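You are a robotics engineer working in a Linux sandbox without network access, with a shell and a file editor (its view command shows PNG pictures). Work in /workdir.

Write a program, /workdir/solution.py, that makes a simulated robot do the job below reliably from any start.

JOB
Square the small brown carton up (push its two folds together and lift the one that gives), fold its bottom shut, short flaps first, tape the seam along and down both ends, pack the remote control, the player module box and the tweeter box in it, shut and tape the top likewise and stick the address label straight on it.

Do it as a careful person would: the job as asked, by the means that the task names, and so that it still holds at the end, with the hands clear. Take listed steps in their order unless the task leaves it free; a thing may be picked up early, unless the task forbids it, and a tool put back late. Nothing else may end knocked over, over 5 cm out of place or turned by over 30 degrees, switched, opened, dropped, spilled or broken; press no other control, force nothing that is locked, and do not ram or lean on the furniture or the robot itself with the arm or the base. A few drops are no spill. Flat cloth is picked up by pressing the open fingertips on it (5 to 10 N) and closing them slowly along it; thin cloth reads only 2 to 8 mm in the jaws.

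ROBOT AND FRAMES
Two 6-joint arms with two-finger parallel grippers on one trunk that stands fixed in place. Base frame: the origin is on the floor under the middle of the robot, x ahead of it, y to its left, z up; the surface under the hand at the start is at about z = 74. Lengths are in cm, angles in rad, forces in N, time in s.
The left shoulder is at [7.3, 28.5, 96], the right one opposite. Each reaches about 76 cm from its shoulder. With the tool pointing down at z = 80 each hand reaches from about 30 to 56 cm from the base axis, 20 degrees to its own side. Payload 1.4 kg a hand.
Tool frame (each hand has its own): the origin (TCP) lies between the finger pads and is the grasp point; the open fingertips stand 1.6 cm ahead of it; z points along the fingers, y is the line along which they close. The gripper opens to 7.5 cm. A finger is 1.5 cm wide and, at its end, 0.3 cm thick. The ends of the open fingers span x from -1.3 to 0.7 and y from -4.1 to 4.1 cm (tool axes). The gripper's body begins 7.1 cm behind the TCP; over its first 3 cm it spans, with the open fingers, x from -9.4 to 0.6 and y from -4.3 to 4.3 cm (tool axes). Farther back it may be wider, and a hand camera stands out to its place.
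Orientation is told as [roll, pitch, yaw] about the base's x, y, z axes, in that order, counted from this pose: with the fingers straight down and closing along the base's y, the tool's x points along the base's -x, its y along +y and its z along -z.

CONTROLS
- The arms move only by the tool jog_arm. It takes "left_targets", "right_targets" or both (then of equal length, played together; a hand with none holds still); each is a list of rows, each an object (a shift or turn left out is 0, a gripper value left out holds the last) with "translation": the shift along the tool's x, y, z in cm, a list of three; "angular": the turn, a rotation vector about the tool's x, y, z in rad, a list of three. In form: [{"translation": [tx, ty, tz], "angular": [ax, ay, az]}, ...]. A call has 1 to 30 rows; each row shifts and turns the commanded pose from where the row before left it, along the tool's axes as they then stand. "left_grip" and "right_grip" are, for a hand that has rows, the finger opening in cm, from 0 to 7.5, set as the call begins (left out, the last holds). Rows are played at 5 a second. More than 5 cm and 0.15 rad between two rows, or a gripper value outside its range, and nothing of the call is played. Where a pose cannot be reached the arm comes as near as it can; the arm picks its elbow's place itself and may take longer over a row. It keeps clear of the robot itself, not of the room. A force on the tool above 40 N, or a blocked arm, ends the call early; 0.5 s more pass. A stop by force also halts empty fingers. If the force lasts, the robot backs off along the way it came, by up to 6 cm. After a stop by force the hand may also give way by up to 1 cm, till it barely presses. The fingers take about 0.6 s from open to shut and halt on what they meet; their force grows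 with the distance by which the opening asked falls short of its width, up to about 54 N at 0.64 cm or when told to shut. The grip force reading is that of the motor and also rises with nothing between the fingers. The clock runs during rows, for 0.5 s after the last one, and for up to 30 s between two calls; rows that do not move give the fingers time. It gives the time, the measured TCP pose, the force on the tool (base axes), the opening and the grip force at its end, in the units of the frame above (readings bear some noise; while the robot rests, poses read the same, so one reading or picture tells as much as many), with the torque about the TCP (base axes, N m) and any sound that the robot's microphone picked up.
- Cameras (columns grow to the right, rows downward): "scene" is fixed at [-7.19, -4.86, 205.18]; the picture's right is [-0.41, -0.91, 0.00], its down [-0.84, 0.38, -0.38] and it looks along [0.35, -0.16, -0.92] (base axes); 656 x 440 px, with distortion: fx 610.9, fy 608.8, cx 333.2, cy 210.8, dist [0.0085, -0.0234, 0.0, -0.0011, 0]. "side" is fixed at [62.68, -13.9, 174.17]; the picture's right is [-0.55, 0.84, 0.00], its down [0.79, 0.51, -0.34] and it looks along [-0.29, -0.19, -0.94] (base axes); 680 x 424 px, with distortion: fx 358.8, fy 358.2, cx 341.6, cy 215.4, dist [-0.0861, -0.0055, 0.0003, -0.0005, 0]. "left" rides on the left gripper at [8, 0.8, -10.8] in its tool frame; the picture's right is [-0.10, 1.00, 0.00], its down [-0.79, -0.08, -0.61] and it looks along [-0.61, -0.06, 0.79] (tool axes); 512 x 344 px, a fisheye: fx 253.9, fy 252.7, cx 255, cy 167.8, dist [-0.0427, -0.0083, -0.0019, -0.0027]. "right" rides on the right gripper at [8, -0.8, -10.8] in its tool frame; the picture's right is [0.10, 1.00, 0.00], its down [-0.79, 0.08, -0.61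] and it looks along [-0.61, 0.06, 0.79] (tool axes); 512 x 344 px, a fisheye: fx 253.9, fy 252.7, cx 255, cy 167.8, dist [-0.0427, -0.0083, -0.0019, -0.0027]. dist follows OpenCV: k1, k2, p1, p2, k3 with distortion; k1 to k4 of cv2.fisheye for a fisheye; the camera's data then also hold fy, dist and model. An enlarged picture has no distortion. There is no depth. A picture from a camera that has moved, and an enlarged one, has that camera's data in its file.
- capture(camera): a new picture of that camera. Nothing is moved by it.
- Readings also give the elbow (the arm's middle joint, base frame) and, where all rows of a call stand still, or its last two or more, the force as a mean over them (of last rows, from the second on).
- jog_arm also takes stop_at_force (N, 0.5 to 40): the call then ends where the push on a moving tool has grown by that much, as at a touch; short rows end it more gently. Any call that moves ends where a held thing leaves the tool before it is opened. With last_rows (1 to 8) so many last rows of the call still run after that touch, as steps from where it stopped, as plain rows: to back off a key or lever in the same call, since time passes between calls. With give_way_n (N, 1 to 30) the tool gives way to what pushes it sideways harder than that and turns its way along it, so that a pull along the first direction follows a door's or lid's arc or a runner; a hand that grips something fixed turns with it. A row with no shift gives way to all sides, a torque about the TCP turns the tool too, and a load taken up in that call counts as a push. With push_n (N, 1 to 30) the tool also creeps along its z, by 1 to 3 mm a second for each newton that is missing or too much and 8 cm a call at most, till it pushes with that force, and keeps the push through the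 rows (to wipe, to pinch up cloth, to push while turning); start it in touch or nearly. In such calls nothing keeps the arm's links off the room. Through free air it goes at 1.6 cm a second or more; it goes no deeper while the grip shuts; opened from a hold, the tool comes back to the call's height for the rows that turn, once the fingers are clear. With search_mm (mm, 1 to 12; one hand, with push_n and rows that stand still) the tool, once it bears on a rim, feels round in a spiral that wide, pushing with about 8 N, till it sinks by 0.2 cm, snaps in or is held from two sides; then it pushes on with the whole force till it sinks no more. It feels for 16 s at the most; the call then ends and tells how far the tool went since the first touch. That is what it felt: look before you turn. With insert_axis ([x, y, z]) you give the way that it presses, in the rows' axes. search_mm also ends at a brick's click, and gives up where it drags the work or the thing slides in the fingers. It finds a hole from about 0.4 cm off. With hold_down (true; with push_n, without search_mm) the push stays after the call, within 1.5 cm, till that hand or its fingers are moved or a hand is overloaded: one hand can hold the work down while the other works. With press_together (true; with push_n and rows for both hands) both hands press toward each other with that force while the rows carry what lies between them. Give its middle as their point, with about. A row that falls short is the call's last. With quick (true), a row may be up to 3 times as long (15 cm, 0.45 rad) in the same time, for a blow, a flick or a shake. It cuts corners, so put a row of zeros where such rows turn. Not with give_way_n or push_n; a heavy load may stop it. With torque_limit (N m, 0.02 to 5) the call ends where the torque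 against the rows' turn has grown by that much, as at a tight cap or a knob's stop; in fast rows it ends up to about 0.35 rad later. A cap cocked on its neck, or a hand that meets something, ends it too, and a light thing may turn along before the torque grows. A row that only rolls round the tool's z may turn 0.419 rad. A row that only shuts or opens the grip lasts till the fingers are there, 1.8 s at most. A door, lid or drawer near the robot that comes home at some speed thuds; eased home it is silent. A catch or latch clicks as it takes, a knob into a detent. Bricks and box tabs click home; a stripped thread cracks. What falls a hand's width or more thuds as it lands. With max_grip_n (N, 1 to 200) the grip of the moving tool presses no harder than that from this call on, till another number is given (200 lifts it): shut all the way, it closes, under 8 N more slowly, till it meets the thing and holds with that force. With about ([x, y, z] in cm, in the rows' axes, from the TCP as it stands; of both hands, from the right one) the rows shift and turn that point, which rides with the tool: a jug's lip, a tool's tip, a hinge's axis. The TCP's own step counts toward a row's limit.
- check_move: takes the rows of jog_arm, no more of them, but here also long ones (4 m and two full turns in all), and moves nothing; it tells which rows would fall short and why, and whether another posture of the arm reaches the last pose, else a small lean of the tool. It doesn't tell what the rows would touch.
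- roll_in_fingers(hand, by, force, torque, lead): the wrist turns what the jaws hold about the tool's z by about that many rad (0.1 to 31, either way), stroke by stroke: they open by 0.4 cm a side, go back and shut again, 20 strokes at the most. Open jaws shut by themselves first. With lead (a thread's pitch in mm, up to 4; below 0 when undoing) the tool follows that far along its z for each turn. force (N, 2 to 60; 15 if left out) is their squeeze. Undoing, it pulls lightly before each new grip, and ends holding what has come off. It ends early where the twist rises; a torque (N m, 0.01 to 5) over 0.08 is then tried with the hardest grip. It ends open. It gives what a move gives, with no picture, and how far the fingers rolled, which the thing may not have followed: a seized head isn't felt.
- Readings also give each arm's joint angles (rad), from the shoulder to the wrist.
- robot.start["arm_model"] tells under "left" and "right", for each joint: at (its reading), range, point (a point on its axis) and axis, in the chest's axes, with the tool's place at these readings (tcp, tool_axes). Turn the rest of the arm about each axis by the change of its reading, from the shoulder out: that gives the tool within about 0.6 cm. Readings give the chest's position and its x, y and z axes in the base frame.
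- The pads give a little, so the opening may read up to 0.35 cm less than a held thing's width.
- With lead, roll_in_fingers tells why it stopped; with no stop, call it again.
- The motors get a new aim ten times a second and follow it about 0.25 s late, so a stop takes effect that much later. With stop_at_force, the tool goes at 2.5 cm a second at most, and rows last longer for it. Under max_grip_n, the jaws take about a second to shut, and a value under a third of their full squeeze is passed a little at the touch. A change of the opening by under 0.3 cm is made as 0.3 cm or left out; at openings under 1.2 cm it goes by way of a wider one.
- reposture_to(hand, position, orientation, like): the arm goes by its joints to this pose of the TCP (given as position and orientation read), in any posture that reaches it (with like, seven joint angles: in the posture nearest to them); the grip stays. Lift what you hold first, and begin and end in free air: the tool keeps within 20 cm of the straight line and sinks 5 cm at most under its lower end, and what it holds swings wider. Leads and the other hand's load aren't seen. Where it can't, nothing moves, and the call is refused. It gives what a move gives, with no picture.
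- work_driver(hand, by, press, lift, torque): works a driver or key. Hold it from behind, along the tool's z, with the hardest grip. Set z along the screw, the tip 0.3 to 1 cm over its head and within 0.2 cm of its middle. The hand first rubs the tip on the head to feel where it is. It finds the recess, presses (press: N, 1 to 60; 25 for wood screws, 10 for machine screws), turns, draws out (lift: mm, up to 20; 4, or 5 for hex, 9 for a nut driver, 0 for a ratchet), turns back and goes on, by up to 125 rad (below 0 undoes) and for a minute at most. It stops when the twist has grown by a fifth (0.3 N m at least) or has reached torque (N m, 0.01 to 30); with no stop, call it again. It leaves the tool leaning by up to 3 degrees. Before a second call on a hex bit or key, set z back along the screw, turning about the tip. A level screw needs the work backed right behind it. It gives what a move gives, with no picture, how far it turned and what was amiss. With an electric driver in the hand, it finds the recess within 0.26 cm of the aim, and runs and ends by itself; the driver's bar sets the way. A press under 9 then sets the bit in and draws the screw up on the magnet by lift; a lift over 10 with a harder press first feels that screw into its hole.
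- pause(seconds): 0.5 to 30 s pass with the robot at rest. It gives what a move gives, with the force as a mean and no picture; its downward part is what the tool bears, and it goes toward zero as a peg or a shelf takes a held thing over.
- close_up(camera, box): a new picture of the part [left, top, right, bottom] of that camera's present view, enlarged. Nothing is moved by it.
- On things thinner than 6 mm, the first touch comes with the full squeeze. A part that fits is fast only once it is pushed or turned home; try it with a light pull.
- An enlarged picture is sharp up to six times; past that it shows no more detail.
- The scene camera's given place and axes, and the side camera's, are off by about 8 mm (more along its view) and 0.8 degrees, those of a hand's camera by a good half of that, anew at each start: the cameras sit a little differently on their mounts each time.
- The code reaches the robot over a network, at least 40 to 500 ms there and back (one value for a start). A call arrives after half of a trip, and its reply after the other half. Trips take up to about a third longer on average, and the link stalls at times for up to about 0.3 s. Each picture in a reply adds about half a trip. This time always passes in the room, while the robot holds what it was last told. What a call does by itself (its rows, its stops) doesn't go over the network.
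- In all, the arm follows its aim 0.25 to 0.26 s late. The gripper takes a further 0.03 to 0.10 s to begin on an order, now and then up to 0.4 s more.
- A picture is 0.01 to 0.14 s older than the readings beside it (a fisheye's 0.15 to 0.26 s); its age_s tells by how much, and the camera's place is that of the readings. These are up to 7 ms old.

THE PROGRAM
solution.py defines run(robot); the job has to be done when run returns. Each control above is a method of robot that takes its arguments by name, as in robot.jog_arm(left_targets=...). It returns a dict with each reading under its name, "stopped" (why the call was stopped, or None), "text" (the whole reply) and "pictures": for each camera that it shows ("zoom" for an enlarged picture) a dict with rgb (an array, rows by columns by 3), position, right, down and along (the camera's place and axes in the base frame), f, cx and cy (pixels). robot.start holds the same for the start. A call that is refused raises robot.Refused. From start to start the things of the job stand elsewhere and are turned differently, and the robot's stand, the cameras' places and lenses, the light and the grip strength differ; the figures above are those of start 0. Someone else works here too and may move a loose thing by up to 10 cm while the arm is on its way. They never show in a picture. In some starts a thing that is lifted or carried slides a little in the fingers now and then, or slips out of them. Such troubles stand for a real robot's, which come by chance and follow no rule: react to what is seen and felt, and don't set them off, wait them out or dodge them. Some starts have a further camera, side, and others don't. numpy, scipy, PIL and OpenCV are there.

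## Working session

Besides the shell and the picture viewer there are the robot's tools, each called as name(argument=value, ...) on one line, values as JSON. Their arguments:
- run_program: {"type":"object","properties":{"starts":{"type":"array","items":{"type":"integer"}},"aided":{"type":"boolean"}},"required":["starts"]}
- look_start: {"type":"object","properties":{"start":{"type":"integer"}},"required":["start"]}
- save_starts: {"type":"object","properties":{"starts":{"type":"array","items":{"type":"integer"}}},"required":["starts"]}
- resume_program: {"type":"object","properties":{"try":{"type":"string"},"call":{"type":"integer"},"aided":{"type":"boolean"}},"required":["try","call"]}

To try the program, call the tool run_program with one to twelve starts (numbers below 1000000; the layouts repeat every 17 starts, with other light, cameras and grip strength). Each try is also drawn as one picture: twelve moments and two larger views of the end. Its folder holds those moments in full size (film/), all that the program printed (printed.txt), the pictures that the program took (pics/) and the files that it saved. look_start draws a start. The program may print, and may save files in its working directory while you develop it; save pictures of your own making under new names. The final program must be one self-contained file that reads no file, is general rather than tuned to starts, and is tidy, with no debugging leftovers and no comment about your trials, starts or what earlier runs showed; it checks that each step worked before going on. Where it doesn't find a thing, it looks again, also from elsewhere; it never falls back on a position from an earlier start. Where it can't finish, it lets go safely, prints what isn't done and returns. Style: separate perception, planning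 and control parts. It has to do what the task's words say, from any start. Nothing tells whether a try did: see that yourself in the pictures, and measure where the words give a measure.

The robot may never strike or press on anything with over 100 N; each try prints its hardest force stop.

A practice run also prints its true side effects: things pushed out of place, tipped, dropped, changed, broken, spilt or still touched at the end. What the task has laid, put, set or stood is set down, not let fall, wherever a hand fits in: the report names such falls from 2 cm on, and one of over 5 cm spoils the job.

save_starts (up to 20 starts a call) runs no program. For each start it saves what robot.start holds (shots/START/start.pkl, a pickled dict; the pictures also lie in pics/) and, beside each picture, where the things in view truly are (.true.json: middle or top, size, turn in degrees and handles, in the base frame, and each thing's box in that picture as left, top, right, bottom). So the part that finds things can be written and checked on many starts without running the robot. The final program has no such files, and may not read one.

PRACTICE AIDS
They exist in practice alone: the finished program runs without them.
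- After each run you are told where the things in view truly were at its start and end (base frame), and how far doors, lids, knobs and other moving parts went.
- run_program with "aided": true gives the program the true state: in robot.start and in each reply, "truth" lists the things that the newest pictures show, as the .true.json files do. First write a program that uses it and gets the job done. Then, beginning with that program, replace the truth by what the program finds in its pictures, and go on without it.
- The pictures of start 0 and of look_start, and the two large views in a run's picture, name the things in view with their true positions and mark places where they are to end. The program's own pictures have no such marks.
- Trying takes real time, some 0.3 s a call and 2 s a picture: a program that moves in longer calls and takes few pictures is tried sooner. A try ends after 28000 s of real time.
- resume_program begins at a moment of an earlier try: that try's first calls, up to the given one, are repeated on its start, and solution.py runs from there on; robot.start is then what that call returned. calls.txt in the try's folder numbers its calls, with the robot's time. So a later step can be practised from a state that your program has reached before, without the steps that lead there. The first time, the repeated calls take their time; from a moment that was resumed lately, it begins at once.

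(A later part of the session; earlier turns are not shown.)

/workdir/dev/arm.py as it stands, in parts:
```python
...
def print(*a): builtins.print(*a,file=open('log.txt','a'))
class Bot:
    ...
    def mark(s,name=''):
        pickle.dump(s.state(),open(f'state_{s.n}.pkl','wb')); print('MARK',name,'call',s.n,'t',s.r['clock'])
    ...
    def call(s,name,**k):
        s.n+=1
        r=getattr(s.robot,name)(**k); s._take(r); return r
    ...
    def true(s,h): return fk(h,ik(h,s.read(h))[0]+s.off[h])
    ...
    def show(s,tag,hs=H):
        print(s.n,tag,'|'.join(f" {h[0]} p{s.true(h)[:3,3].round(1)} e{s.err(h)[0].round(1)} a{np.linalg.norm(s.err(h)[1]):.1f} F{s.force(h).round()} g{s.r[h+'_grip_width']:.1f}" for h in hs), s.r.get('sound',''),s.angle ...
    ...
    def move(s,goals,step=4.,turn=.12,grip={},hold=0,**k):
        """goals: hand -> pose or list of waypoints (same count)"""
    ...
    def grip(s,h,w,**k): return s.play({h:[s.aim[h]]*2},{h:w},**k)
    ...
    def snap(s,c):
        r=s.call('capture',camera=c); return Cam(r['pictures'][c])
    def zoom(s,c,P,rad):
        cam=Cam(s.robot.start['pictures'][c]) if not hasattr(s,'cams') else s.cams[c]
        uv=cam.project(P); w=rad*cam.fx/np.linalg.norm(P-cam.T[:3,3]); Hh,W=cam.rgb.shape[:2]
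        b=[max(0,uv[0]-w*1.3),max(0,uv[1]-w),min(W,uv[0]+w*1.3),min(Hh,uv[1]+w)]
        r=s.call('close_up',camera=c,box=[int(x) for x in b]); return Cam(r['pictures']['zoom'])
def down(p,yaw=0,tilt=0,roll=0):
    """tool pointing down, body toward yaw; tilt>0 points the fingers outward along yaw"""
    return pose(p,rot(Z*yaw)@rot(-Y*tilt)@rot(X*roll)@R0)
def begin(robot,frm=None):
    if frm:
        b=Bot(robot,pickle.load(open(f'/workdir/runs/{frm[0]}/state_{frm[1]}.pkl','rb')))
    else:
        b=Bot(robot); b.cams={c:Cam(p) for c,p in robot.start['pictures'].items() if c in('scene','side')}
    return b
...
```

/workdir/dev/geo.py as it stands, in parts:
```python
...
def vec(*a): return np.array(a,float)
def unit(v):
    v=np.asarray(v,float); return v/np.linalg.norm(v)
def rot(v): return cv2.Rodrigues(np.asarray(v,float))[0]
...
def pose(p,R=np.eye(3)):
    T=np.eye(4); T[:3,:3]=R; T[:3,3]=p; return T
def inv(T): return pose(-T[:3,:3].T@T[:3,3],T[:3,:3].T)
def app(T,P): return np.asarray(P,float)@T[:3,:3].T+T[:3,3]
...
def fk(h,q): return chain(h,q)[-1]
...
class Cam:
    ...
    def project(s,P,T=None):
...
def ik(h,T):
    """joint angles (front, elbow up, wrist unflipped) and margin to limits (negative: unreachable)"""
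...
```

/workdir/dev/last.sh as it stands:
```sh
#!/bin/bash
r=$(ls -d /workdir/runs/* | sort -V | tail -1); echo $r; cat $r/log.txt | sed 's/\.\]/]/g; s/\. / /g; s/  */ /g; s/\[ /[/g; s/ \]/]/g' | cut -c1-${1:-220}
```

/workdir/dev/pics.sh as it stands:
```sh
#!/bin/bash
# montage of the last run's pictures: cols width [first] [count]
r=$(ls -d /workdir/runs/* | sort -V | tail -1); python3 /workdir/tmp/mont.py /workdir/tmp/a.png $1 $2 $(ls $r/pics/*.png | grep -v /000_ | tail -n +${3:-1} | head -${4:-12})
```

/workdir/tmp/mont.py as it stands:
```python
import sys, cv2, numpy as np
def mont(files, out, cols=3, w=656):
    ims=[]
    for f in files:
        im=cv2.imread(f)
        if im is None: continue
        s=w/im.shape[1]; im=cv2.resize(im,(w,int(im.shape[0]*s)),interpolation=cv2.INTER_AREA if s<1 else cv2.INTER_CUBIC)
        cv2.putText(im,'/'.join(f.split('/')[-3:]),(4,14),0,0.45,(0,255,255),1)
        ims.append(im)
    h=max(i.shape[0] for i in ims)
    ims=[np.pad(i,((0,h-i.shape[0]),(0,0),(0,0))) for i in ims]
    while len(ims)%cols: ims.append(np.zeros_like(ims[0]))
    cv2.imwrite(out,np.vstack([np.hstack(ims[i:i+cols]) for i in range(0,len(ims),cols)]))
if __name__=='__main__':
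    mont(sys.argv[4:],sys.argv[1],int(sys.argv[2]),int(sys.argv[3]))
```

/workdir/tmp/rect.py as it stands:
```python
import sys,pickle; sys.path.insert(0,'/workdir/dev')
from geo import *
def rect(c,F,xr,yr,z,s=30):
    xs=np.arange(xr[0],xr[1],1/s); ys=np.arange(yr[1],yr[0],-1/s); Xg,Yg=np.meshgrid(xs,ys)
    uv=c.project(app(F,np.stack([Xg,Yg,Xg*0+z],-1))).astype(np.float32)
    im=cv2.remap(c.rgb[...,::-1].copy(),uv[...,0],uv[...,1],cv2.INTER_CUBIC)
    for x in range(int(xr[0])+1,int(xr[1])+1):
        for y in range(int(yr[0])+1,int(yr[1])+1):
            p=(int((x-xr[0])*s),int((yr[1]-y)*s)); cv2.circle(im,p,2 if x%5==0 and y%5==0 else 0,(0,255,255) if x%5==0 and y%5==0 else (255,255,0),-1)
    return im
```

```bash
cd /workdir; python3 - <<'E'
import sys; sys.path.insert(0,'tmp')
from rect import *
c=pickle.load(open('runs/015_start12/gun.pkl','rb')); print(c.T[:3,3])
F=pose([39.8,-39.8,74],rot(Z*np.radians(7)))
a=rect(c,F,(-20,20),(-10,10),5.3,30)
c2=pickle.load(open('runs/015_start12/gun2.pkl','rb'))
b=rect(c2,F,(0,20),(-4,6),5.3,60)
cv2.imwrite('tmp/a.png',np.vstack([a,b]))
E
```

```text
[ 76.29 -21.18 207.55]
```

View /workdir/tmp/a.png

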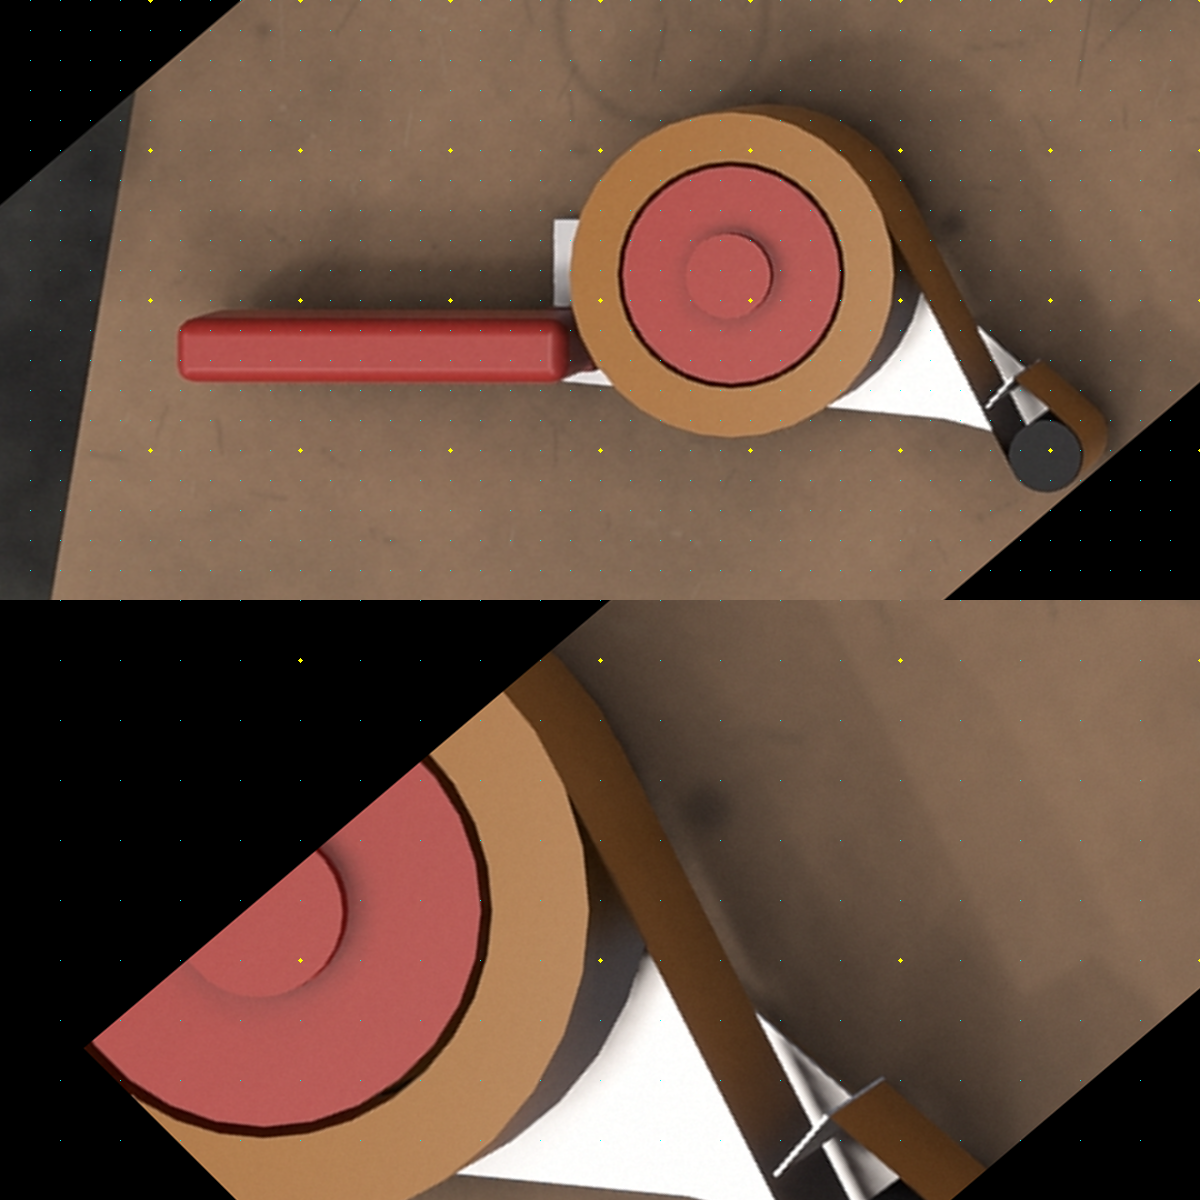

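```bash
cd /workdir
cat >> dev/arm.py <<'E'
ROLLER=vec(14.15,-5.05,0)
def gun_frame(t): return pose([*t['centre'][:2],76.9],rot(Z*np.radians(t['yaw'])))
def gun_grip(x,tau,dz=-.6): return down([x,-1.65,dz],0,tau)
def gun_pose(p,s,gam):
    """roller centre p, travel direction s, gun x at gam (deg) from -s toward up"""
    g=np.radians(gam); x=-np.cos(g)*s+np.sin(g)*Z; z=np.cross(-s,Z); R=np.column_stack([x,np.cross(z,x),z]); return pose(p-R@ROLLER,R)
def look(h,c,p,up=Z):
    """tool pose that puts the hand camera at c looking at p"""
    s=1 if h=='left' else -1
    M=pose([8,.8*s,-10.8],np.column_stack([[-.1*s,1,0],[-.79,-.08*s,-.61],[-.61,-.06*s,.79]])); u,_,vt=np.linalg.svd(M[:3,:3]); M[:3,:3]=u@vt
    a=unit(np.asarray(p)-c); r=unit(np.cross(a,up)); return pose(c,np.column_stack([r,np.cross(a,r),a]))@inv(M)
def closeup(b,h,P,rad):
    """enlarged picture of hand camera h around P"""
    c=b.snap(h); uv=c.project(P); w=rad*c.fx/np.linalg.norm(P-c.T[:3,3])
    box=[max(0,uv[0]-w*1.3),max(0,uv[1]-w),min(512,uv[0]+w*1.3),min(344,uv[1]+w)]
    if box[2]-box[0]>20 and box[3]-box[1]>20: return Cam(b.call('close_up',camera=h,box=[int(x) for x in box])['pictures']['zoom'])
E
cat > solution.py <<'E'
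import sys; sys.path.insert(0,'/workdir/dev'); sys.dont_write_bytecode=True
from arm import *
FROM=('008_start12',30)
def run(robot):
    b=begin(robot,FROM); F=b.F; u,v=F[:3,0],F[:3,1]
    G=gun_frame(b.truth['red tape gun']); Tg=gun_grip(-5.6,.45); up=lambda z:pose([0,0,z])
    gun=lambda: print('   gun in tool',app(inv(b.true('right')),b.truth['red tape gun']['centre']),'want',inv(Tg)[:3,3],b.truth['red tape gun'].get('tilt'),b.truth['red tape gun'].get('yaw'),b.r['right_torque'])
    b.move({'right':[up(12)@G@Tg,up(5)@G@Tg]},grip={'right':5.5}); b.move({'right':G@Tg},step=1.5); b.show('at',['right'])
    b.grip('right',0); b.snap('right'); b.show('grip',['right']); gun()
    b.move({'right':up(10)@G@Tg},step=1.5,hold=2); b.snap('side'); b.show('lift',['right']); gun()
    W=lambda uu,z,g: gun_pose(app(F,[uu,7,z]),-u,g)@Tg
    b.move({'right':[up(22)@G@Tg,W(20,9,-80)],'left':look('left',app(F,[-14,-2,20]),app(F,[14,7,6]))},turn=.08,hold=2); b.snap('side'); b.show('upright'); gun()
    closeup(b,'left',app(F,[20,7,9]),12)
    b.mark('upright')
E
python3 dev/dry.py 12 | grep -v MARK | head
```

```text
   gun in tool [-5.25  1.56  1.55] want [-5.3   1.65  1.9 ] 0 7.0 [0.04, -0.02, 0.08]
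   gun in tool [-0.9   1.56 10.56] want [-5.3   1.65  1.9 ] 0 7.0 [0.04, -0.02, 0.08]
36 UNREACHABLE left [41.98  1.12 88.43] [-0.36  1.36  1.86 -2.21  1.16  2.52] -0.67
37 UNREACHABLE left [41.98  1.12 88.43] [-0.36  1.36  1.86 -2.21  1.16  2.52] -0.67
38 UNREACHABLE right [ 39.61 -24.58 102.4 ] [ 0.63 -0.2   2.37  0.4   0.93 -2.14] -0.09
   gun in tool [-23.63  12.4   16.94] want [-5.3   1.65  1.9 ] 0 7.0 [0.04, -0.02, 0.08]
```

```bash
cd /workdir; cat >> dev/arm.py <<'E'
def gun_gripR(x,tau,dz=-.6): return down([x,-1.65,dz],np.pi,-tau)
def best_look(h,c,p):
    a=unit(np.asarray(p)-c); C=[look(h,c,p,rot(a*t)@Z) for t in np.linspace(-np.pi,np.pi,36)]
    return max(C,key=lambda T:ik(h,T)[1])
def up(z): return pose([0,0,z])
def joint_path(b,h,T,n=12):
    q0=ik(h,b.aim[h])[0]; q1=ik(h,T)[0]; return [fk(h,q0+(q1-q0)*x) for x in np.arange(1,n+1)/n]
E
cat > solution.py <<'E'
import sys; sys.path.insert(0,'/workdir/dev'); sys.dont_write_bytecode=True
from arm import *
FROM=('008_start12',30)
def run(robot):
    b=begin(robot,FROM); F=b.F; u,v=F[:3,0],F[:3,1]
    G=gun_frame(b.truth['red tape gun']); Tg=gun_grip(-5.6,.45)
    gun=lambda: print('   gun in tool',app(inv(b.true('right')),b.truth['red tape gun']['centre']),'want',inv(Tg)[:3,3],b.truth['red tape gun'].get('tilt'),b.truth['red tape gun'].get('yaw'),b.r['right_torque'])
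    b.move({'right':[up(12)@G@Tg,up(5)@G@Tg]},grip={'right':5.5}); b.move({'right':G@Tg},step=1.5); b.show('at',['right'])
    b.grip('right',0); b.snap('side'); b.show('grip',['right']); gun()
    b.move({'right':up(6)@G@Tg},step=1.5,hold=2); b.show('lift',['right']); gun()
    G=pose([38,-48,76.9],rot(Z*np.radians(-112))); Tg2=gun_grip(-5.6,.45)
    b.move({'right':[up(6)@G@Tg,up(1)@G@Tg]},turn=.1); b.move({'right':G@Tg},step=.5); b.show('down',['right']); gun()
    b.grip('right',5.5); b.move({'right':up(9)@G@Tg})
    G=gun_frame(b.truth['red tape gun']); Tg=gun_gripR(-3.6,0)
    b.move({'right':joint_path(b,'right',up(9)@G@Tg)}); b.move({'right':G@Tg},step=1.5); b.show('at',['right'])
    b.mark('R open')
    b.grip('right',0); b.snap('right'); b.snap('side'); b.show('grip',['right']); gun()
    b.move({'right':up(10)@G@Tg},step=1.5,hold=2); b.show('lift',['right']); gun()
    W=lambda uu,z,g: gun_pose(app(F,[uu,7,z]),-u,g)@Tg
    b.move({'right':up(18)@G@Tg})
    b.move({'right':joint_path(b,'right',W(20,9,-80)),'left':joint_path(b,'left',best_look('left',app(F,[-12,4,14]),app(F,[16,7,8])))},turn=.08,hold=2); b.snap('side'); b.show('upright'); gun()
    closeup(b,'left',app(F,[20,7,12]),12)
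    b.mark('upright')
E
python3 dev/dry.py 12 | grep -v MARK | grep -v 'gun in' | head
```

```text
39 UNREACHABLE right [ 37.76 -41.83  85.1 ] [-0.35  0.3   1.99  0.88  0.22  2.14] -0.08
40 UNREACHABLE right [ 36.43 -41.88  85.3 ] [-0.44  0.19  2.14  0.81  0.    2.57] -0.52
41 UNREACHABLE right [ 36.43 -41.88  76.3 ] [-0.44  0.43  2.27  0.44  0.    2.57] -0.52
44 UNREACHABLE right [ 36.43 -41.88  76.3 ] [-0.44  0.43  2.27  0.44  0.    2.57] -0.52
45 UNREACHABLE right [ 36.43 -41.88  86.3 ] [-0.44  0.17  2.12  0.85 -0.    2.57] -0.52
46 UNREACHABLE right [ 36.43 -41.88  94.3 ] [-0.44  0.07  1.9   1.17 -0.    2.57] -0.52
```

resume_program(try="008_start12", call=30, aided=true)

```text
start 12: the program ran to its end; ended at 105 s after 22 calls; force stops 0; side effects: none; picture: runs/016_start12/film.png
truly, at the start (base frame, cm): remote control middle [46.0, 34.4, 74.9], turned -169.0 degrees; small brown carton inside top [45.6, 2.7, 81.3], turned -110.0 degrees; player module box middle [35.8, 23.0, 75.4], turned 163.0 degrees; tweeter box middle [35.4, 35.7, 75.8], turned 145.0 degrees; address label middle [55.7, 22.3, 81.5], turned -79.0 degrees; small brown carton back bottom flap middle [37.0, -9.1, 75.1], turned to 0.0 degrees (shut 90.0, open 0.0); small brown carton right bottom flap middle [36.4, -12.1, 74.4], turned to -0.0 degrees (shut 90.0, open 0.0); small brown carton front bottom flap middle [41.7, 4.1, 74.2], turned to 0.0 degrees (shut 90.0, open 0.0); small brown carton left bottom flap middle [43.1, 6.8, 74.8], turned to 0.0 degrees (shut 90.0, open 0.0); small brown carton back wall middle [44.9, -11.9, 75.1], turned to 178.0 degrees (shut 90.0, open 0.0); small brown carton left wall middle [50.6, 4.1, 74.8], turned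 to 2.0 degrees (shut 90.0, open 0.0); label feeder middle [58.9, 22.9, 77.7], turned -79.0 degrees; small brown carton back top flap middle [52.8, -14.7, 75.1], turned to 0.0 degrees (shut 90.0, open 0.0); small brown carton front top flap middle [57.5, -1.5, 74.2], turned to 0.0 degrees (shut 90.0, open 0.0); small brown carton left top flap middle [58.2, 1.4, 74.8], turned to 0.0 degrees (shut 90.0, open 0.0); red tape gun middle [39.8, -39.8, 76.9], turned 7.0 degrees
truly, at the end (base frame, cm): remote control middle [46.0, 34.4, 74.9], turned -169.0 degrees; small brown carton inside top [35.5, 0.8, 81.3], turned -108.0 degrees; player module box middle [35.8, 23.0, 75.4], turned 163.0 degrees; tweeter box middle [35.4, 35.7, 75.8], turned 145.0 degrees; address label middle [55.7, 22.3, 81.5], turned -79.0 degrees; small brown carton left top flap middle [48.1, -0.2, 74.8], turned to 0.0 degrees (shut 90.0, open 0.0); small brown carton front top flap middle [47.5, -3.2, 74.2], turned to 0.0 degrees (shut 90.0, open 0.0); small brown carton left wall middle [40.5, 2.3, 74.8], turned to 2.0 degrees (shut 90.0, open 0.0); small brown carton left bottom flap middle [32.9, 4.9, 74.8], turned to 0.0 degrees (shut 90.0, open 0.0); small brown carton back top flap middle [43.0, -16.4, 75.1], turned to 0.0 degrees (shut 90.0, open 0.0); small brown carton front bottom flap middle [31.6, 2.1, 74.2], turned to 0.1 degrees (shut 90.0, open 0.0); small brown carton back wall middle [35.1, -13.8, 75.1], turned to 178.0 degrees (shut 90.0, open 0.0); small brown carton back bottom flap middle [27.1, -11.1, 75.0], turned to 0.5 degrees (shut 90.0, open 0.0); label feeder middle [58.9, 22.9, 77.7], turned -79.0 degrees; carton leaflet middle [75.5, -16.1, 87.3], turned -91.0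 degrees; red tape gun middle [35.5, -46.3, 76.9], turned -114.0 degrees
truly, parts that move: small brown carton back bottom flap turns from 90 (shut) to 0 (open) degrees: 0 at the start, 0 to 0.5 on the way, 0.5 at the end; small brown carton right bottom flap turns from 90 (shut) to 0 (open) degrees: -0 at the start, -0.1 to -0 on the way, -0.1 at the end; small brown carton front bottom flap turns from 90 (shut) to 0 (open) degrees: 0 at the start, 0 to 0.1 on the way, 0.1 at the end; small brown carton left bottom flap turns from 90 (shut) to 0 (open) degrees: 0 at the start, 0 to 0 on the way, 0 at the end; small brown carton back wall turns from 90 (shut) to 0 (open) degrees: 178 at the start, 178 to 178 on the way, 178 at the end; small brown carton left wall turns from 90 (shut) to 0 (open) degrees: 2 at the start, 2 to 2 on the way, 2 at the end; small brown carton back top flap turns from 90 (shut) to 0 (open) degrees: 0 at the start, 0 to 0 on the way, 0 at the end; small brown carton front top flap turns from 90 (shut) to 0 (open) degrees: 0 at the start, 0 to 0 on the way, 0 at the end
```

```bash
cd /workdir; dev/last.sh; dev/pics.sh 4 480 2
```

```text
/workdir/runs/016_start12
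32 at r p[34.6 -42.2 76.3] e[0.1 -0.1 0] a0.4 F[0 0 2] g5.5 
34 grip r p[34.6 -42.2 76.3] e[0.1 -0.1 0] a0.2 F[0 1 1] g2.2 
 gun in tool [-5.2 2.04 1.9] want [-5.3 1.65 1.9] 0 7.0 [0.05, 0.12, -0.09]
35 lift r p[32.6 -41.5 81] e[-1.9 0.6 -1.3] a4.7 F[-1 -0 -5] g2.2 
 gun in tool [-5.02 1.97 1.97] want [-5.3 1.65 1.9] 5 7.0 [-0.08, 0.28, 0.02]
37 down r p[38.2 -42.2 76.6] e[-0.3 -0 0.3] a1.1 F[-2 1 2] g2.2 
 gun in tool [-5.68 1.02 2.32] want [-5.3 1.65 1.9] 1 -112.0 [-0.21, 0.08, -0.16]
42 at r p[37.1 -44.4 76.4] e[0.3 -0 0.1] a0.1 F[-2 0 3] g5.5 
MARK R open call 42 t 86.6
45 grip r p[37.1 -44.4 76.4] e[0.3 -0 0.1] a0.3 F[1 -0 2] g2.2 Rw=2
 gun in tool [3.65 -1.23 -0.51] want [3.6 -1.65 -0.6] 0 -111.0 [0.12, 0.12, -0.05]
STOP stopped in row 6 (right hand): the held thing left the tool; the commanded pose is now the
46 lift r p[36.9 -44 84.2] e[0.1 0.4 0] a1.0 F[-1 0 -2] g0.0 Rw=2
 gun in tool [2.76 0.35 7.25] want [3.6 -1.65 -0.6] 0 -114.0 [0.04, -0.06, -0.01]
50 upright l p[44.7 -3.1 85.1] e[0.3 0.1 0.2] a0.4 F[-2 1 0] g7.5| r p[40.5 -22.1 101.3] e[0.2 0.1 0.3] a1.1 F[2 0 1] g0.0 Lw=2 Rw=2
 gun in tool [28.13 -20.18 3.24] want [3.6 -1.65 -0.6] 0 -114.0 [-0.04, 0.03, 0.02]
MARK upright call 52 t 102.6
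```

View /workdir/tmp/a.png

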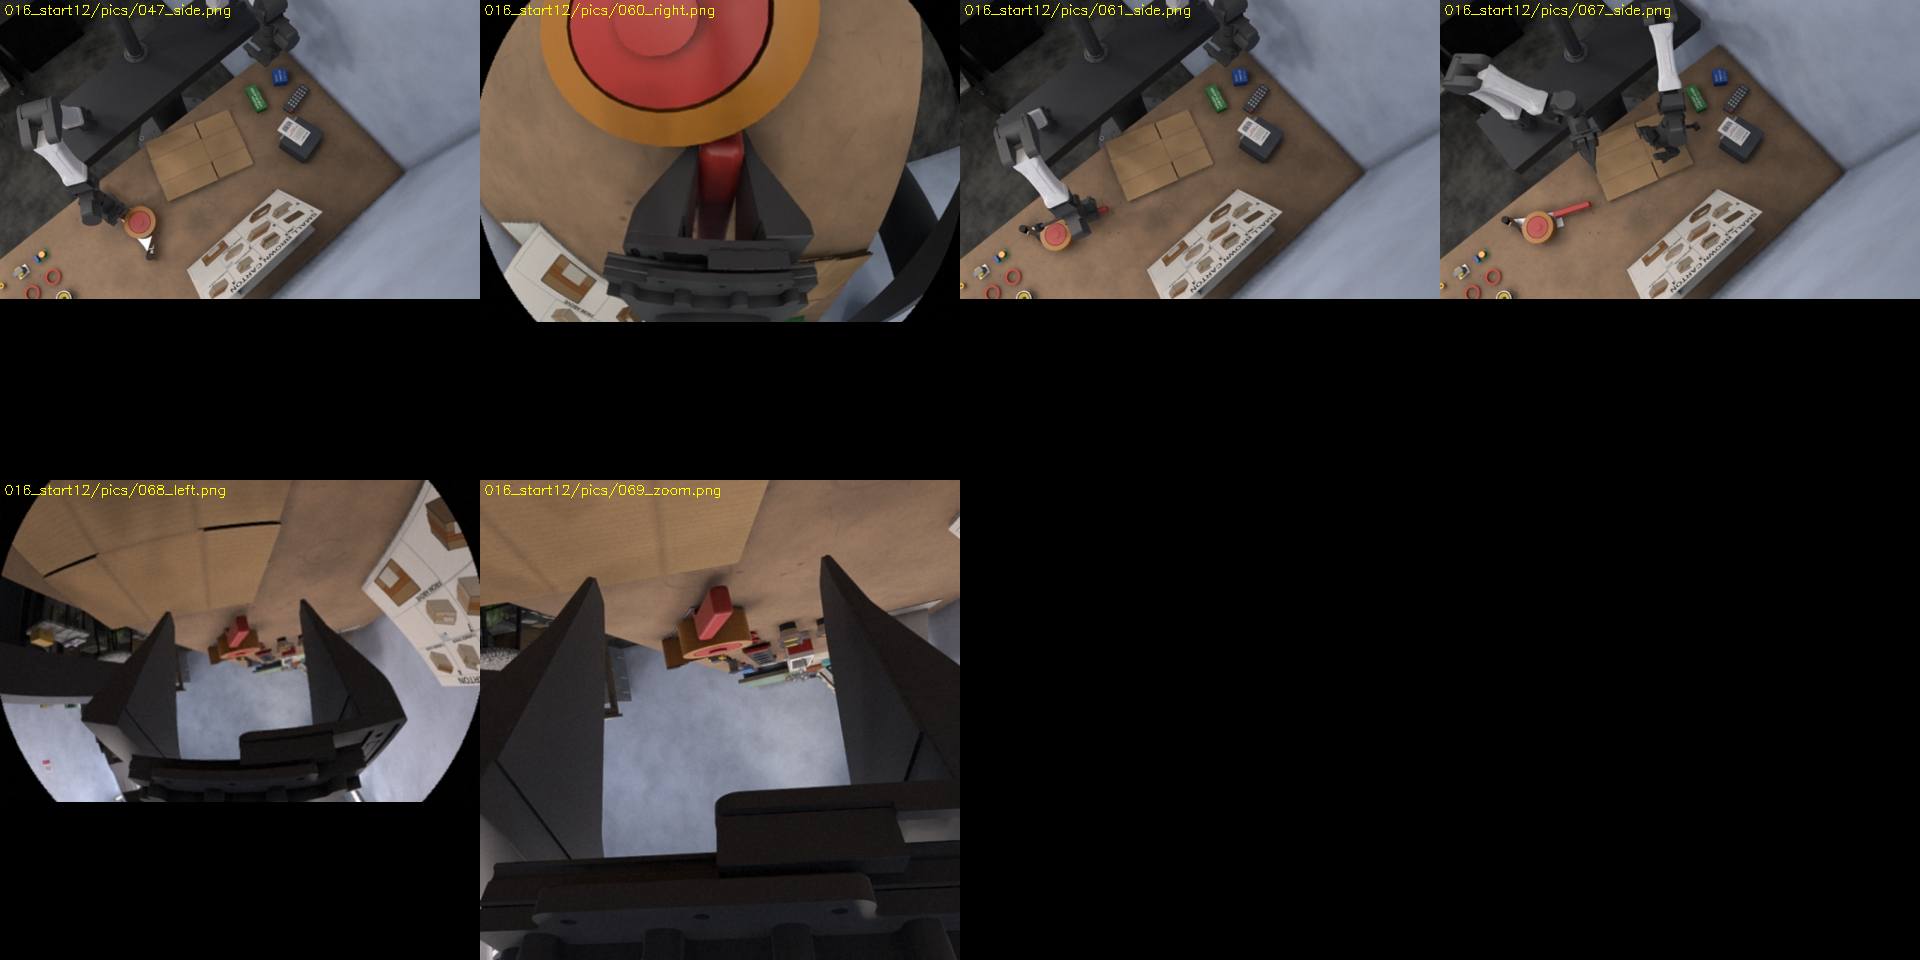

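```bash
cd /workdir; cat runs/016_start12/printed.txt | tail -5; cat > solution.py <<'E'
import sys; sys.path.insert(0,'/workdir/dev'); sys.dont_write_bytecode=True
from arm import *
FROM=('016_start12',42)
def run(robot):
    b=begin(robot,FROM); F=b.F; u,v=F[:3,0],F[:3,1]
    gun=lambda: print('   gun in tool',app(inv(b.true('right')),b.truth['red tape gun']['centre']),'want',inv(Tg)[:3,3],b.truth['red tape gun'].get('tilt'),b.truth['red tape gun'].get('yaw'),b.r['right_torque'],b.r['right_grip_force'])
    Tg=gun_gripR(-3.6,0)
    for k in range(3):
        b.snap('side'); G=gun_frame(b.truth['red tape gun'])
        if k: b.move({'right':up(9)@G@Tg},grip={'right':5.5}); b.move({'right':G@Tg},step=1.5)
        b.grip('right',0); b.show('grip',['right']); gun()
        for z in (2,4,7,10):
            r=b.move({'right':up(z)@G@Tg},step=1.5); b.show('lift',['right']); gun()
            if r['stopped']: print(r['text']); break
        else: break
    W=lambda uu,z,g: gun_pose(app(F,[uu,7,z]),-u,g)@Tg
    b.move({'right':up(18)@G@Tg})
    b.move({'right':joint_path(b,'right',W(20,9,-80)),'left':joint_path(b,'left',best_look('left',app(F,[-16,4,24]),app(F,[16,7,18])))},turn=.08,hold=2); b.snap('side'); b.show('upright'); gun()
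    b.snap('left'); b.snap('scene')
    b.mark('upright')
E
python3 dev/dry.py 12 | grep -v MARK | grep -v 'gun in' | head
```

```text
(no output)
```

resume_program(try="016_start12", call=42, aided=true)

```text
start 12: the program ran to its end; ended at 108 s after 12 calls; force stops 0; side effects: pk gun is still touched; picture: runs/017_start12/film.png
truly, at the start (base frame, cm): remote control middle [46.0, 34.4, 74.9], turned -169.0 degrees; small brown carton inside top [45.6, 2.7, 81.3], turned -110.0 degrees; player module box middle [35.8, 23.0, 75.4], turned 163.0 degrees; tweeter box middle [35.4, 35.7, 75.8], turned 145.0 degrees; address label middle [55.7, 22.3, 81.5], turned -79.0 degrees; small brown carton back bottom flap middle [37.0, -9.1, 75.1], turned to 0.0 degrees (shut 90.0, open 0.0); small brown carton right bottom flap middle [36.4, -12.1, 74.4], turned to -0.0 degrees (shut 90.0, open 0.0); small brown carton front bottom flap middle [41.7, 4.1, 74.2], turned to 0.0 degrees (shut 90.0, open 0.0); small brown carton left bottom flap middle [43.1, 6.8, 74.8], turned to 0.0 degrees (shut 90.0, open 0.0); small brown carton back wall middle [44.9, -11.9, 75.1], turned to 178.0 degrees (shut 90.0, open 0.0); small brown carton left wall middle [50.6, 4.1, 74.8], turned to 2.0 degrees (shut 90.0, open 0.0); label feeder middle [58.9, 22.9, 77.7], turned -79.0 degrees; small brown carton back top flap middle [52.8, -14.7, 75.1], turned to 0.0 degrees (shut 90.0, open 0.0); small brown carton front top flap middle [57.5, -1.5, 74.2], turned to 0.0 degrees (shut 90.0, open 0.0); small brown carton left top flap middle [58.2, 1.4, 74.8], turned to 0.0 degrees (shut 90.0, open 0.0); red tape gun middle [39.8, -39.8, 76.9], turned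 7.0 degrees
truly, at the end (base frame, cm): small brown carton middle [39.5, -0.5, 74.2], turned -108.0 degrees; remote control middle [46.0, 34.4, 74.9], turned -169.0 degrees; small brown carton inside top [35.5, 0.8, 81.3], turned -108.0 degrees; player module box middle [35.8, 23.0, 75.4], turned 163.0 degrees; tweeter box middle [35.4, 35.7, 75.8], turned 145.0 degrees; address label middle [55.7, 22.3, 81.5], turned -79.0 degrees; red tape gun middle [38.1, -24.8, 96.3], turned -118.0 degrees; small brown carton left top flap middle [48.1, -0.2, 74.8], turned to 0.0 degrees (shut 90.0, open 0.0); small brown carton left wall middle [40.5, 2.3, 74.8], turned to 2.0 degrees (shut 90.0, open 0.0); small brown carton front top flap middle [47.5, -3.2, 74.2], turned to 0.0 degrees (shut 90.0, open 0.0); small brown carton left bottom flap middle [32.9, 4.9, 74.8], turned to 0.0 degrees (shut 90.0, open 0.0); small brown carton back top flap middle [43.0, -16.4, 75.1], turned to 0.0 degrees (shut 90.0, open 0.0); small brown carton front bottom flap middle [31.6, 2.1, 74.2], turned to 0.1 degrees (shut 90.0, open 0.0); small brown carton back wall middle [35.1, -13.8, 75.1], turned to 178.0 degrees (shut 90.0, open 0.0); small brown carton back bottom flap middle [27.1, -11.1, 75.0], turned to 0.5 degrees (shut 90.0, open 0.0); label feeder middle [58.9, 22.9, 77.7], turned -79.0 degrees
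truly, parts that move: small brown carton back bottom flap turns from 90 (shut) to 0 (open) degrees: 0 at the start, 0 to 0.5 on the way, 0.5 at the end; small brown carton right bottom flap turns from 90 (shut) to 0 (open) degrees: -0 at the start, -0 to -0 on the way, -0 at the end; small brown carton front bottom flap turns from 90 (shut) to 0 (open) degrees: 0 at the start, 0 to 0.1 on the way, 0.1 at the end; small brown carton left bottom flap turns from 90 (shut) to 0 (open) degrees: 0 at the start, 0 to 0 on the way, 0 at the end; small brown carton back wall turns from 90 (shut) to 0 (open) degrees: 178 at the start, 178 to 178 on the way, 178 at the end; small brown carton left wall turns from 90 (shut) to 0 (open) degrees: 2 at the start, 2 to 2 on the way, 2 at the end; small brown carton back top flap turns from 90 (shut) to 0 (open) degrees: 0 at the start, 0 to 0 on the way, 0 at the end; small brown carton front top flap turns from 90 (shut) to 0 (open) degrees: 0 at the start, 0 to 0 on the way, 0 at the end
```

```bash
cd /workdir; dev/last.sh 400; dev/pics.sh 3 560 2
```

```text
/workdir/runs/017_start12
44 grip r p[37.1 -44.4 76.4] e[0.3 -0 0.1] a0.1 F[2 0 2] g2.2 
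 gun in tool [3.66 -1.22 -0.5] want [3.6 -1.65 -0.6] 0 -111.0 [0.09, 0.12, -0.03] 56.0
45 lift r p[36.3 -43.5 77.1] e[-0.6 0.8 -1.2] a2.5 F[3 -2 -6] g2.2 
 gun in tool [3.67 -1.18 -0.38] want [3.6 -1.65 -0.6] 3 -111.0 [0.19, 0.04, 0.02] 55.8
46 lift r p[36.2 -43.5 79.1] e[-0.7 0.8 -1.2] a2.7 F[1 -0 -5] g2.2 
 gun in tool [3.7 -1.19 -0.38] want [3.6 -1.65 -0.6] 3 -111.0 [0.19, 0.0, -0.03] 56.3
47 lift r p[36.2 -43.6 82] e[-0.6 0.8 -1.3] a2.7 F[-2 1 -8] g2.2 
 gun in tool [3.63 -1.23 -0.29] want [3.6 -1.65 -0.6] 3 -111.0 [0.18, -0.03, -0.09] 55.7
48 lift r p[36.3 -43.5 85] e[-0.5 0.8 -1.3] a2.7 F[1 -1 -6] g2.2 
 gun in tool [3.69 -1.23 -0.34] want [3.6 -1.65 -0.6] 3 -111.0 [0.2, -0.04, -0.04] 56.1
52 upright l p[45.7 0.7 95.2] e[0.2 0.2 -0.1] a0.7 F[-0 0 0] g7.5| r p[40.2 -22.3 99] e[-0.1 -0.2 -2] a4.3 F[2 0 -4] g2.2 Lw=2
 gun in tool [3.4 -2.29 -1.04] want [3.6 -1.65 -0.6] 87 -118.0 [0.11, -0.04, 0.03] 55.6
MARK upright call 54 t 105.4
```

View /workdir/tmp/a.png

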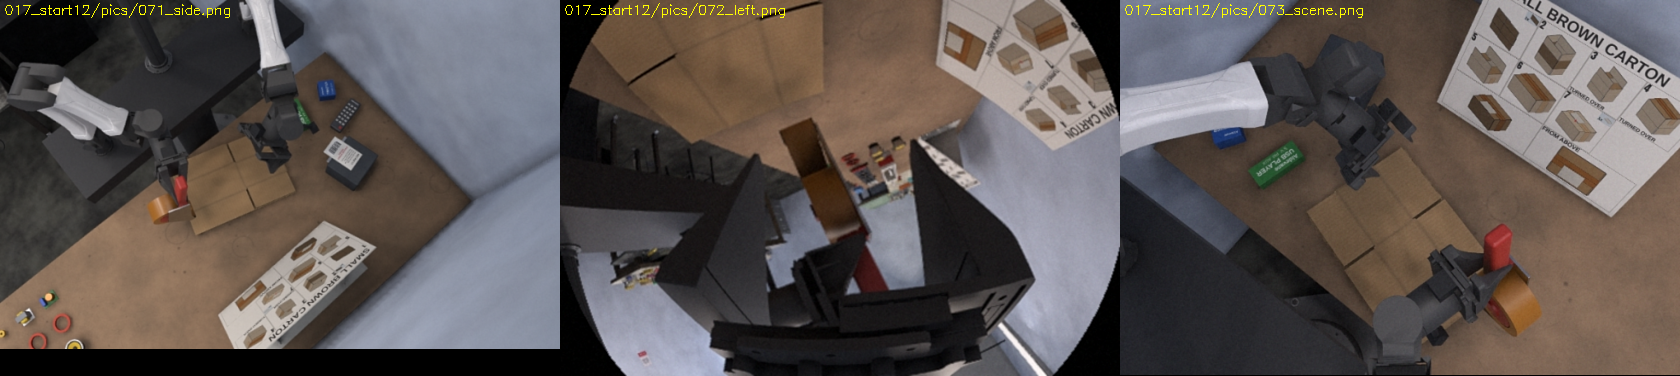

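```bash
cd /workdir
cat >> dev/arm.py <<'E'
COM=vec(1.5,-.3,0); GW=4.3
def gun_load(G,Tg,F=np.zeros(3)):
    """tool pose and wrench for gun pose G with force F exerted at the roller"""
    T=G@Tg; w=GW*Z; p=T[:3,3]
    return (T,np.r_[w+F,np.cross(app(G,COM)-p,w)/100+np.cross(app(G,ROLLER)-p,F)/100])
E
cat > solution.py <<'E'
import sys; sys.path.insert(0,'/workdir/dev'); sys.dont_write_bytecode=True
from arm import *
FROM=('017_start12',54)
def run(robot):
    b=begin(robot,FROM); F=b.F; u,v=F[:3,0],F[:3,1]
    Tg=gun_gripR(-3.6,0)
    def gun(t):
        b.show(t,['right']); g=b.truth['red tape gun']
        print('   gun in tool',app(inv(b.true('right')),g['centre']),'roller',app(inv(F),app(b.true('right')@inv(Tg),ROLLER)),g.get('tilt'),g.get('yaw'),b.r['right_torque'],b.truth['C back wall']['centre'],[k for k in b.fresh if 'tape' in k])
    W=lambda uu,z,g,f=np.zeros(3): gun_load(gun_pose(app(F,[uu,7,z]),-u,g),Tg,f)
    b.move({'right':W(21,5,-80),'left':joint_path(b,'left',best_look('left',app(F,[-6,22,16]),app(F,[14,7,6])))}); b.snap('side'); gun('over')
    b.move({'right':W(21,3,-80)},step=.5); gun('3')
    b.move({'right':W(21,2.3,-80,-3*Z)},step=.5); gun('2.3'); closeup(b,'left',app(F,[20,7,4]),9)
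    b.snap('side')
    for uu in (19,16,12,8):
        b.move({'right':W(uu,2.3,-80,-3*Z)},step=.7); gun(uu)
    closeup(b,'left',app(F,[12,7,4]),11); b.zoom('side',app(F,[12,7,4]),14)
    b.mark('laid')
    for g in (-95,-110,-120,-130):
        b.move({'right':W(8,2.3,g,-3*Z)},step=.7,turn=.05); gun(g)
    closeup(b,'left',app(F,[12,7,4]),11)
    b.mark('tilted')
    b.move({'right':W(6,8,-110)},step=.7); gun('up')
    closeup(b,'left',app(F,[12,7,4]),11); b.zoom('side',app(F,[12,7,4]),14)
E
python3 dev/dry.py 12 | grep -v MARK | grep -v 'gun in' | head
```

```text
54 UNREACHABLE left [52.45 -7.96 87.16] [-0.55  1.23  0.44  1.22  0.73  2.09] -0.04
69 UNREACHABLE right [ 41.26 -19.32  91.82] [ 0.65  0.37  2.81 -1.61  0.98  0.35] -0.07
70 UNREACHABLE right [ 41.26 -19.32  91.82] [ 0.65  0.37  2.81 -1.61  0.98  0.35] -0.07
71 UNREACHABLE right [ 40.44 -21.74  89.97] [ 0.57  0.51  2.91 -1.85  0.89  0.52] -0.32
74 UNREACHABLE right [ 39.74 -23.82  87.71] [ 0.48  0.78  2.96 -2.17  0.8   0.7 ] -0.63
```

```bash
cd /workdir; sed -i 's/app(F,\[uu,7,z\])/app(F,[uu-11,9.3,z])/; s/app(F,\[-6,22,16\]),app(F,\[14,7,6\])/app(F,[-24,10,20]),app(F,[2,9,6])/; s/app(F,\[20,7,4\])/app(F,[9,9,4])/; s/app(F,\[12,7,4\])/app(F,[2,9,4])/g' solution.py; python3 dev/dry.py 12 | grep -v MARK | grep -v 'gun in' | head
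```

```text
71 UNREACHABLE right [ 45.44 -14.13  87.71] [ 0.68  0.7   2.56 -1.7   1.01  0.7 ] -0.16
74 UNREACHABLE right [ 45.44 -14.13  87.71] [ 0.68  0.7   2.56 -1.7   1.01  0.7 ] -0.16
```

resume_program(try="017_start12", call=54, aided=true)

```text
start 12: the program ran to its end; ended at 144 s after 24 calls; force stops 0; side effects: pk gun is still touched; picture: runs/018_start12/film.png
truly, at the start (base frame, cm): remote control middle [46.0, 34.4, 74.9], turned -169.0 degrees; small brown carton inside top [45.6, 2.7, 81.3], turned -110.0 degrees; player module box middle [35.8, 23.0, 75.4], turned 163.0 degrees; tweeter box middle [35.4, 35.7, 75.8], turned 145.0 degrees; address label middle [55.7, 22.3, 81.5], turned -79.0 degrees; small brown carton back bottom flap middle [37.0, -9.1, 75.1], turned to 0.0 degrees (shut 90.0, open 0.0); small brown carton right bottom flap middle [36.4, -12.1, 74.4], turned to -0.0 degrees (shut 90.0, open 0.0); small brown carton front bottom flap middle [41.7, 4.1, 74.2], turned to 0.0 degrees (shut 90.0, open 0.0); small brown carton left bottom flap middle [43.1, 6.8, 74.8], turned to 0.0 degrees (shut 90.0, open 0.0); small brown carton back wall middle [44.9, -11.9, 75.1], turned to 178.0 degrees (shut 90.0, open 0.0); small brown carton left wall middle [50.6, 4.1, 74.8], turned to 2.0 degrees (shut 90.0, open 0.0); label feeder middle [58.9, 22.9, 77.7], turned -79.0 degrees; small brown carton back top flap middle [52.8, -14.7, 75.1], turned to 0.0 degrees (shut 90.0, open 0.0); small brown carton front top flap middle [57.5, -1.5, 74.2], turned to 0.0 degrees (shut 90.0, open 0.0); small brown carton left top flap middle [58.2, 1.4, 74.8], turned to 0.0 degrees (shut 90.0, open 0.0); red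 tape gun middle [39.8, -39.8, 76.9], turned 7.0 degrees
truly, at the end (base frame, cm): small brown carton middle [39.5, -0.5, 74.2], turned -108.0 degrees; remote control middle [46.0, 34.4, 74.9], turned -169.0 degrees; small brown carton inside top [35.5, 0.8, 81.3], turned -108.0 degrees; player module box middle [35.8, 23.0, 75.4], turned 163.0 degrees; tweeter box middle [35.4, 35.7, 75.8], turned 145.0 degrees; address label middle [55.7, 22.3, 81.5], turned -79.0 degrees; red tape gun middle [47.7, -6.7, 93.8], turned 54.0 degrees; small brown carton left top flap middle [48.1, -0.2, 74.8], turned to 0.4 degrees (shut 90.0, open 0.0); small brown carton left wall middle [40.5, 2.3, 74.8], turned to 2.0 degrees (shut 90.0, open 0.0); small brown carton front top flap middle [47.5, -3.2, 74.2], turned to -0.0 degrees (shut 90.0, open 0.0); label feeder middle [58.9, 22.9, 77.7], turned -79.0 degrees; small brown carton left bottom flap middle [32.9, 4.9, 74.8], turned to 0.0 degrees (shut 90.0, open 0.0); small brown carton front bottom flap middle [31.6, 2.1, 74.2], turned to 0.1 degrees (shut 90.0, open 0.0); small brown carton back top flap middle [43.0, -16.4, 75.0], turned to 0.5 degrees (shut 90.0, open 0.0); small brown carton back wall middle [35.1, -13.8, 75.1], turned to 178.0 degrees (shut 90.0, open 0.0); small brown carton back bottom flap middle [27.1, -11.1, 75.0], turned to 0.5 degrees (shut 90.0, open 0.0)
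truly, parts that move: small brown carton back bottom flap turns from 90 (shut) to 0 (open) degrees: 0 at the start, 0 to 0.5 on the way, 0.5 at the end; small brown carton right bottom flap turns from 90 (shut) to 0 (open) degrees: -0 at the start, -0.1 to -0 on the way, -0.1 at the end; small brown carton front bottom flap turns from 90 (shut) to 0 (open) degrees: 0 at the start, 0 to 0.1 on the way, 0.1 at the end; small brown carton left bottom flap turns from 90 (shut) to 0 (open) degrees: 0 at the start, 0 to 0 on the way, 0 at the end; small brown carton back wall turns from 90 (shut) to 0 (open) degrees: 178 at the start, 178 to 178 on the way, 178 at the end; small brown carton left wall turns from 90 (shut) to 0 (open) degrees: 2 at the start, 2 to 2 on the way, 2 at the end; small brown carton back top flap turns from 90 (shut) to 0 (open) degrees: 0 at the start, 0 to 0.5 on the way, 0.5 at the end; small brown carton front top flap turns from 90 (shut) to 0 (open) degrees: 0 at the start, 0 to 0 on the way, -0 at the end
```

```bash
cd /workdir; dev/last.sh 400; r=$(ls -d runs/* | sort -V | tail -1); python3 tmp/mont.py tmp/a.png 3 600 $(ls $r/pics/*zoom.png)
```

```text
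/workdir/runs/018_start12
56 over r p[45.7 -13.5 97] e[0 -0.1 -0.1] a0.8 F[-2 -2 -3] g2.2 Lw=2
 gun in tool [3.46 -2.32 -0.62] roller [9.81 9.36 4.89] 95 -84.0 [0.17, -0.05, 0.01] [35.1, -13.8, 75.1] ['red tape gun']
57 3 r p[45.9 -13.4 95.4] e[0.2 -0 0.3] a1.5 F[4 4 -4] g2.2 Lw=2
 gun in tool [3.44 -2.35 -0.71] roller [9.51 9.61 3.3] 95 -82.0 [0.08, 0.04, -0.05] [35.1, -13.8, 75.1] ['red tape gun']
58 2.3 r p[45.7 -13.4 94.3] e[0 -0 -0.1] a0.1 F[0 0 -4] g2.2 Lw=2
 gun in tool [3.48 -2.47 -0.65] roller [10.01 9.29 2.23] 95 -87.0 [0.15, -0.05, 0.02] [35.1, -13.8, 75.0] ['red tape gun']
62 19 r p[46.3 -11.8 94.3] e[0 -0.2 -0] a0.3 F[-2 -2 0] g2.2 Lw=2
 gun in tool [3.5 -2.42 -0.59] roller [8.17 9.37 2.27] 95 -86.0 [0.08, -0.05, 0.04] [35.1, -13.8, 75.1] ['red tape gun']
63 16 r p[47.3 -8.8 94.4] e[-0 -0.1 0] a0.5 F[-2 -2 -0] g2.2 Lw=2
 gun in tool [3.58 -2.47 -0.51] roller [4.96 9.32 2.35] 95 -86.0 [0.13, -0.07, -0.01] [35.1, -13.8, 75.1] ['red tape gun']
64 12 r p[48.4 -5.2 94.5] e[-0.1 -0.3 0.1] a0.6 F[-1 -3 -1] g2.2 Lw=2
 gun in tool [3.66 -2.43 -0.45] roller [1.44 9.25 2.38] 95 -88.0 [0.02, -0.03, -0.01] [35.1, -13.8, 75.1] ['red tape gun']
65 8 r p[49.7 -1.3 94.4] e[-0.1 -0.2 0] a0.3 F[-5 -5 -0] g2.2 Lw=2
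 gun in tool [3.79 -2.42 -0.36] roller [-2.68 9.24 2.33] 95 -87.0 [0.1, -0.08, -0.01] [35.1, -13.8, 75.1] ['red tape gun']
MARK laid call 68 t 125.6
69 -95 r p[48.4 -5.3 93.7] e[0 0.3 0] a0.5 F[2 3 -3] g2.2 Lw=2
 gun in tool [3.54 -2.26 -0.59] roller [-3.37 9.31 2.38] 95 21.0 [0.17, -0.05, -0.07] [35.1, -13.8, 75.1] ['red tape gun']
70 -110 r p[47 -9.5 91.9] e[0.1 0.1 0.1] a0.3 F[2 4 -4] g2.2 Lw=2
 gun in tool [3.24 -2.16 -0.56] roller [-3.16 9.39 2.38] 95 56.0 [0.22, -0.06, -0.11] [35.1, -13.8, 75.1] ['red tape gun']
71 -120 r p[46.1 -12.1 90.1] e[-0 -0 0.2] a0.5 F[0 1 0] g2.2 Lw=2
 gun in tool [3.16 -2.02 -0.55] roller [-2.86 9.34 2.4] 94 61.0 [0.27, -0.13, -0.11] [35.1, -13.8, 75.1] ['red tape gun']
71 UNREACHABLE right [45.44 -14.13 87.71] [0.68 0.7 2.56 -1.7 1.01 0.7] -0.16
72 -130 r p[45.8 -13 89] e[0.4 1.2 1.3] a5.4 F[0 0 2] g2.2 Lw=2
 gun in tool [3.03 -2.03 -0.53] roller [-3.16 9.37 2.42] 93 63.0 [0.05, 0.12, -0.06] [35.1, -13.8, 75.1] ['red tape gun']
MARK tilted call 74 t 135.7
74 UNREACHABLE right [45.44 -14.13 87.71] [0.68 0.7 2.56 -1.7 1.01 0.7] -0.16
75 up r p[48.6 -5.6 97.7] e[1 2.1 0.2] a4.6 F[-2 -3 -8] g2.2 Lw=2
 gun in tool [3.59 -2.24 -0.53] roller [-6.04 9.39 7.55] 94 54.0 [0.17, -0.07, -0.01] [35.1, -13.8, 75.1] ['red tape gun']
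```

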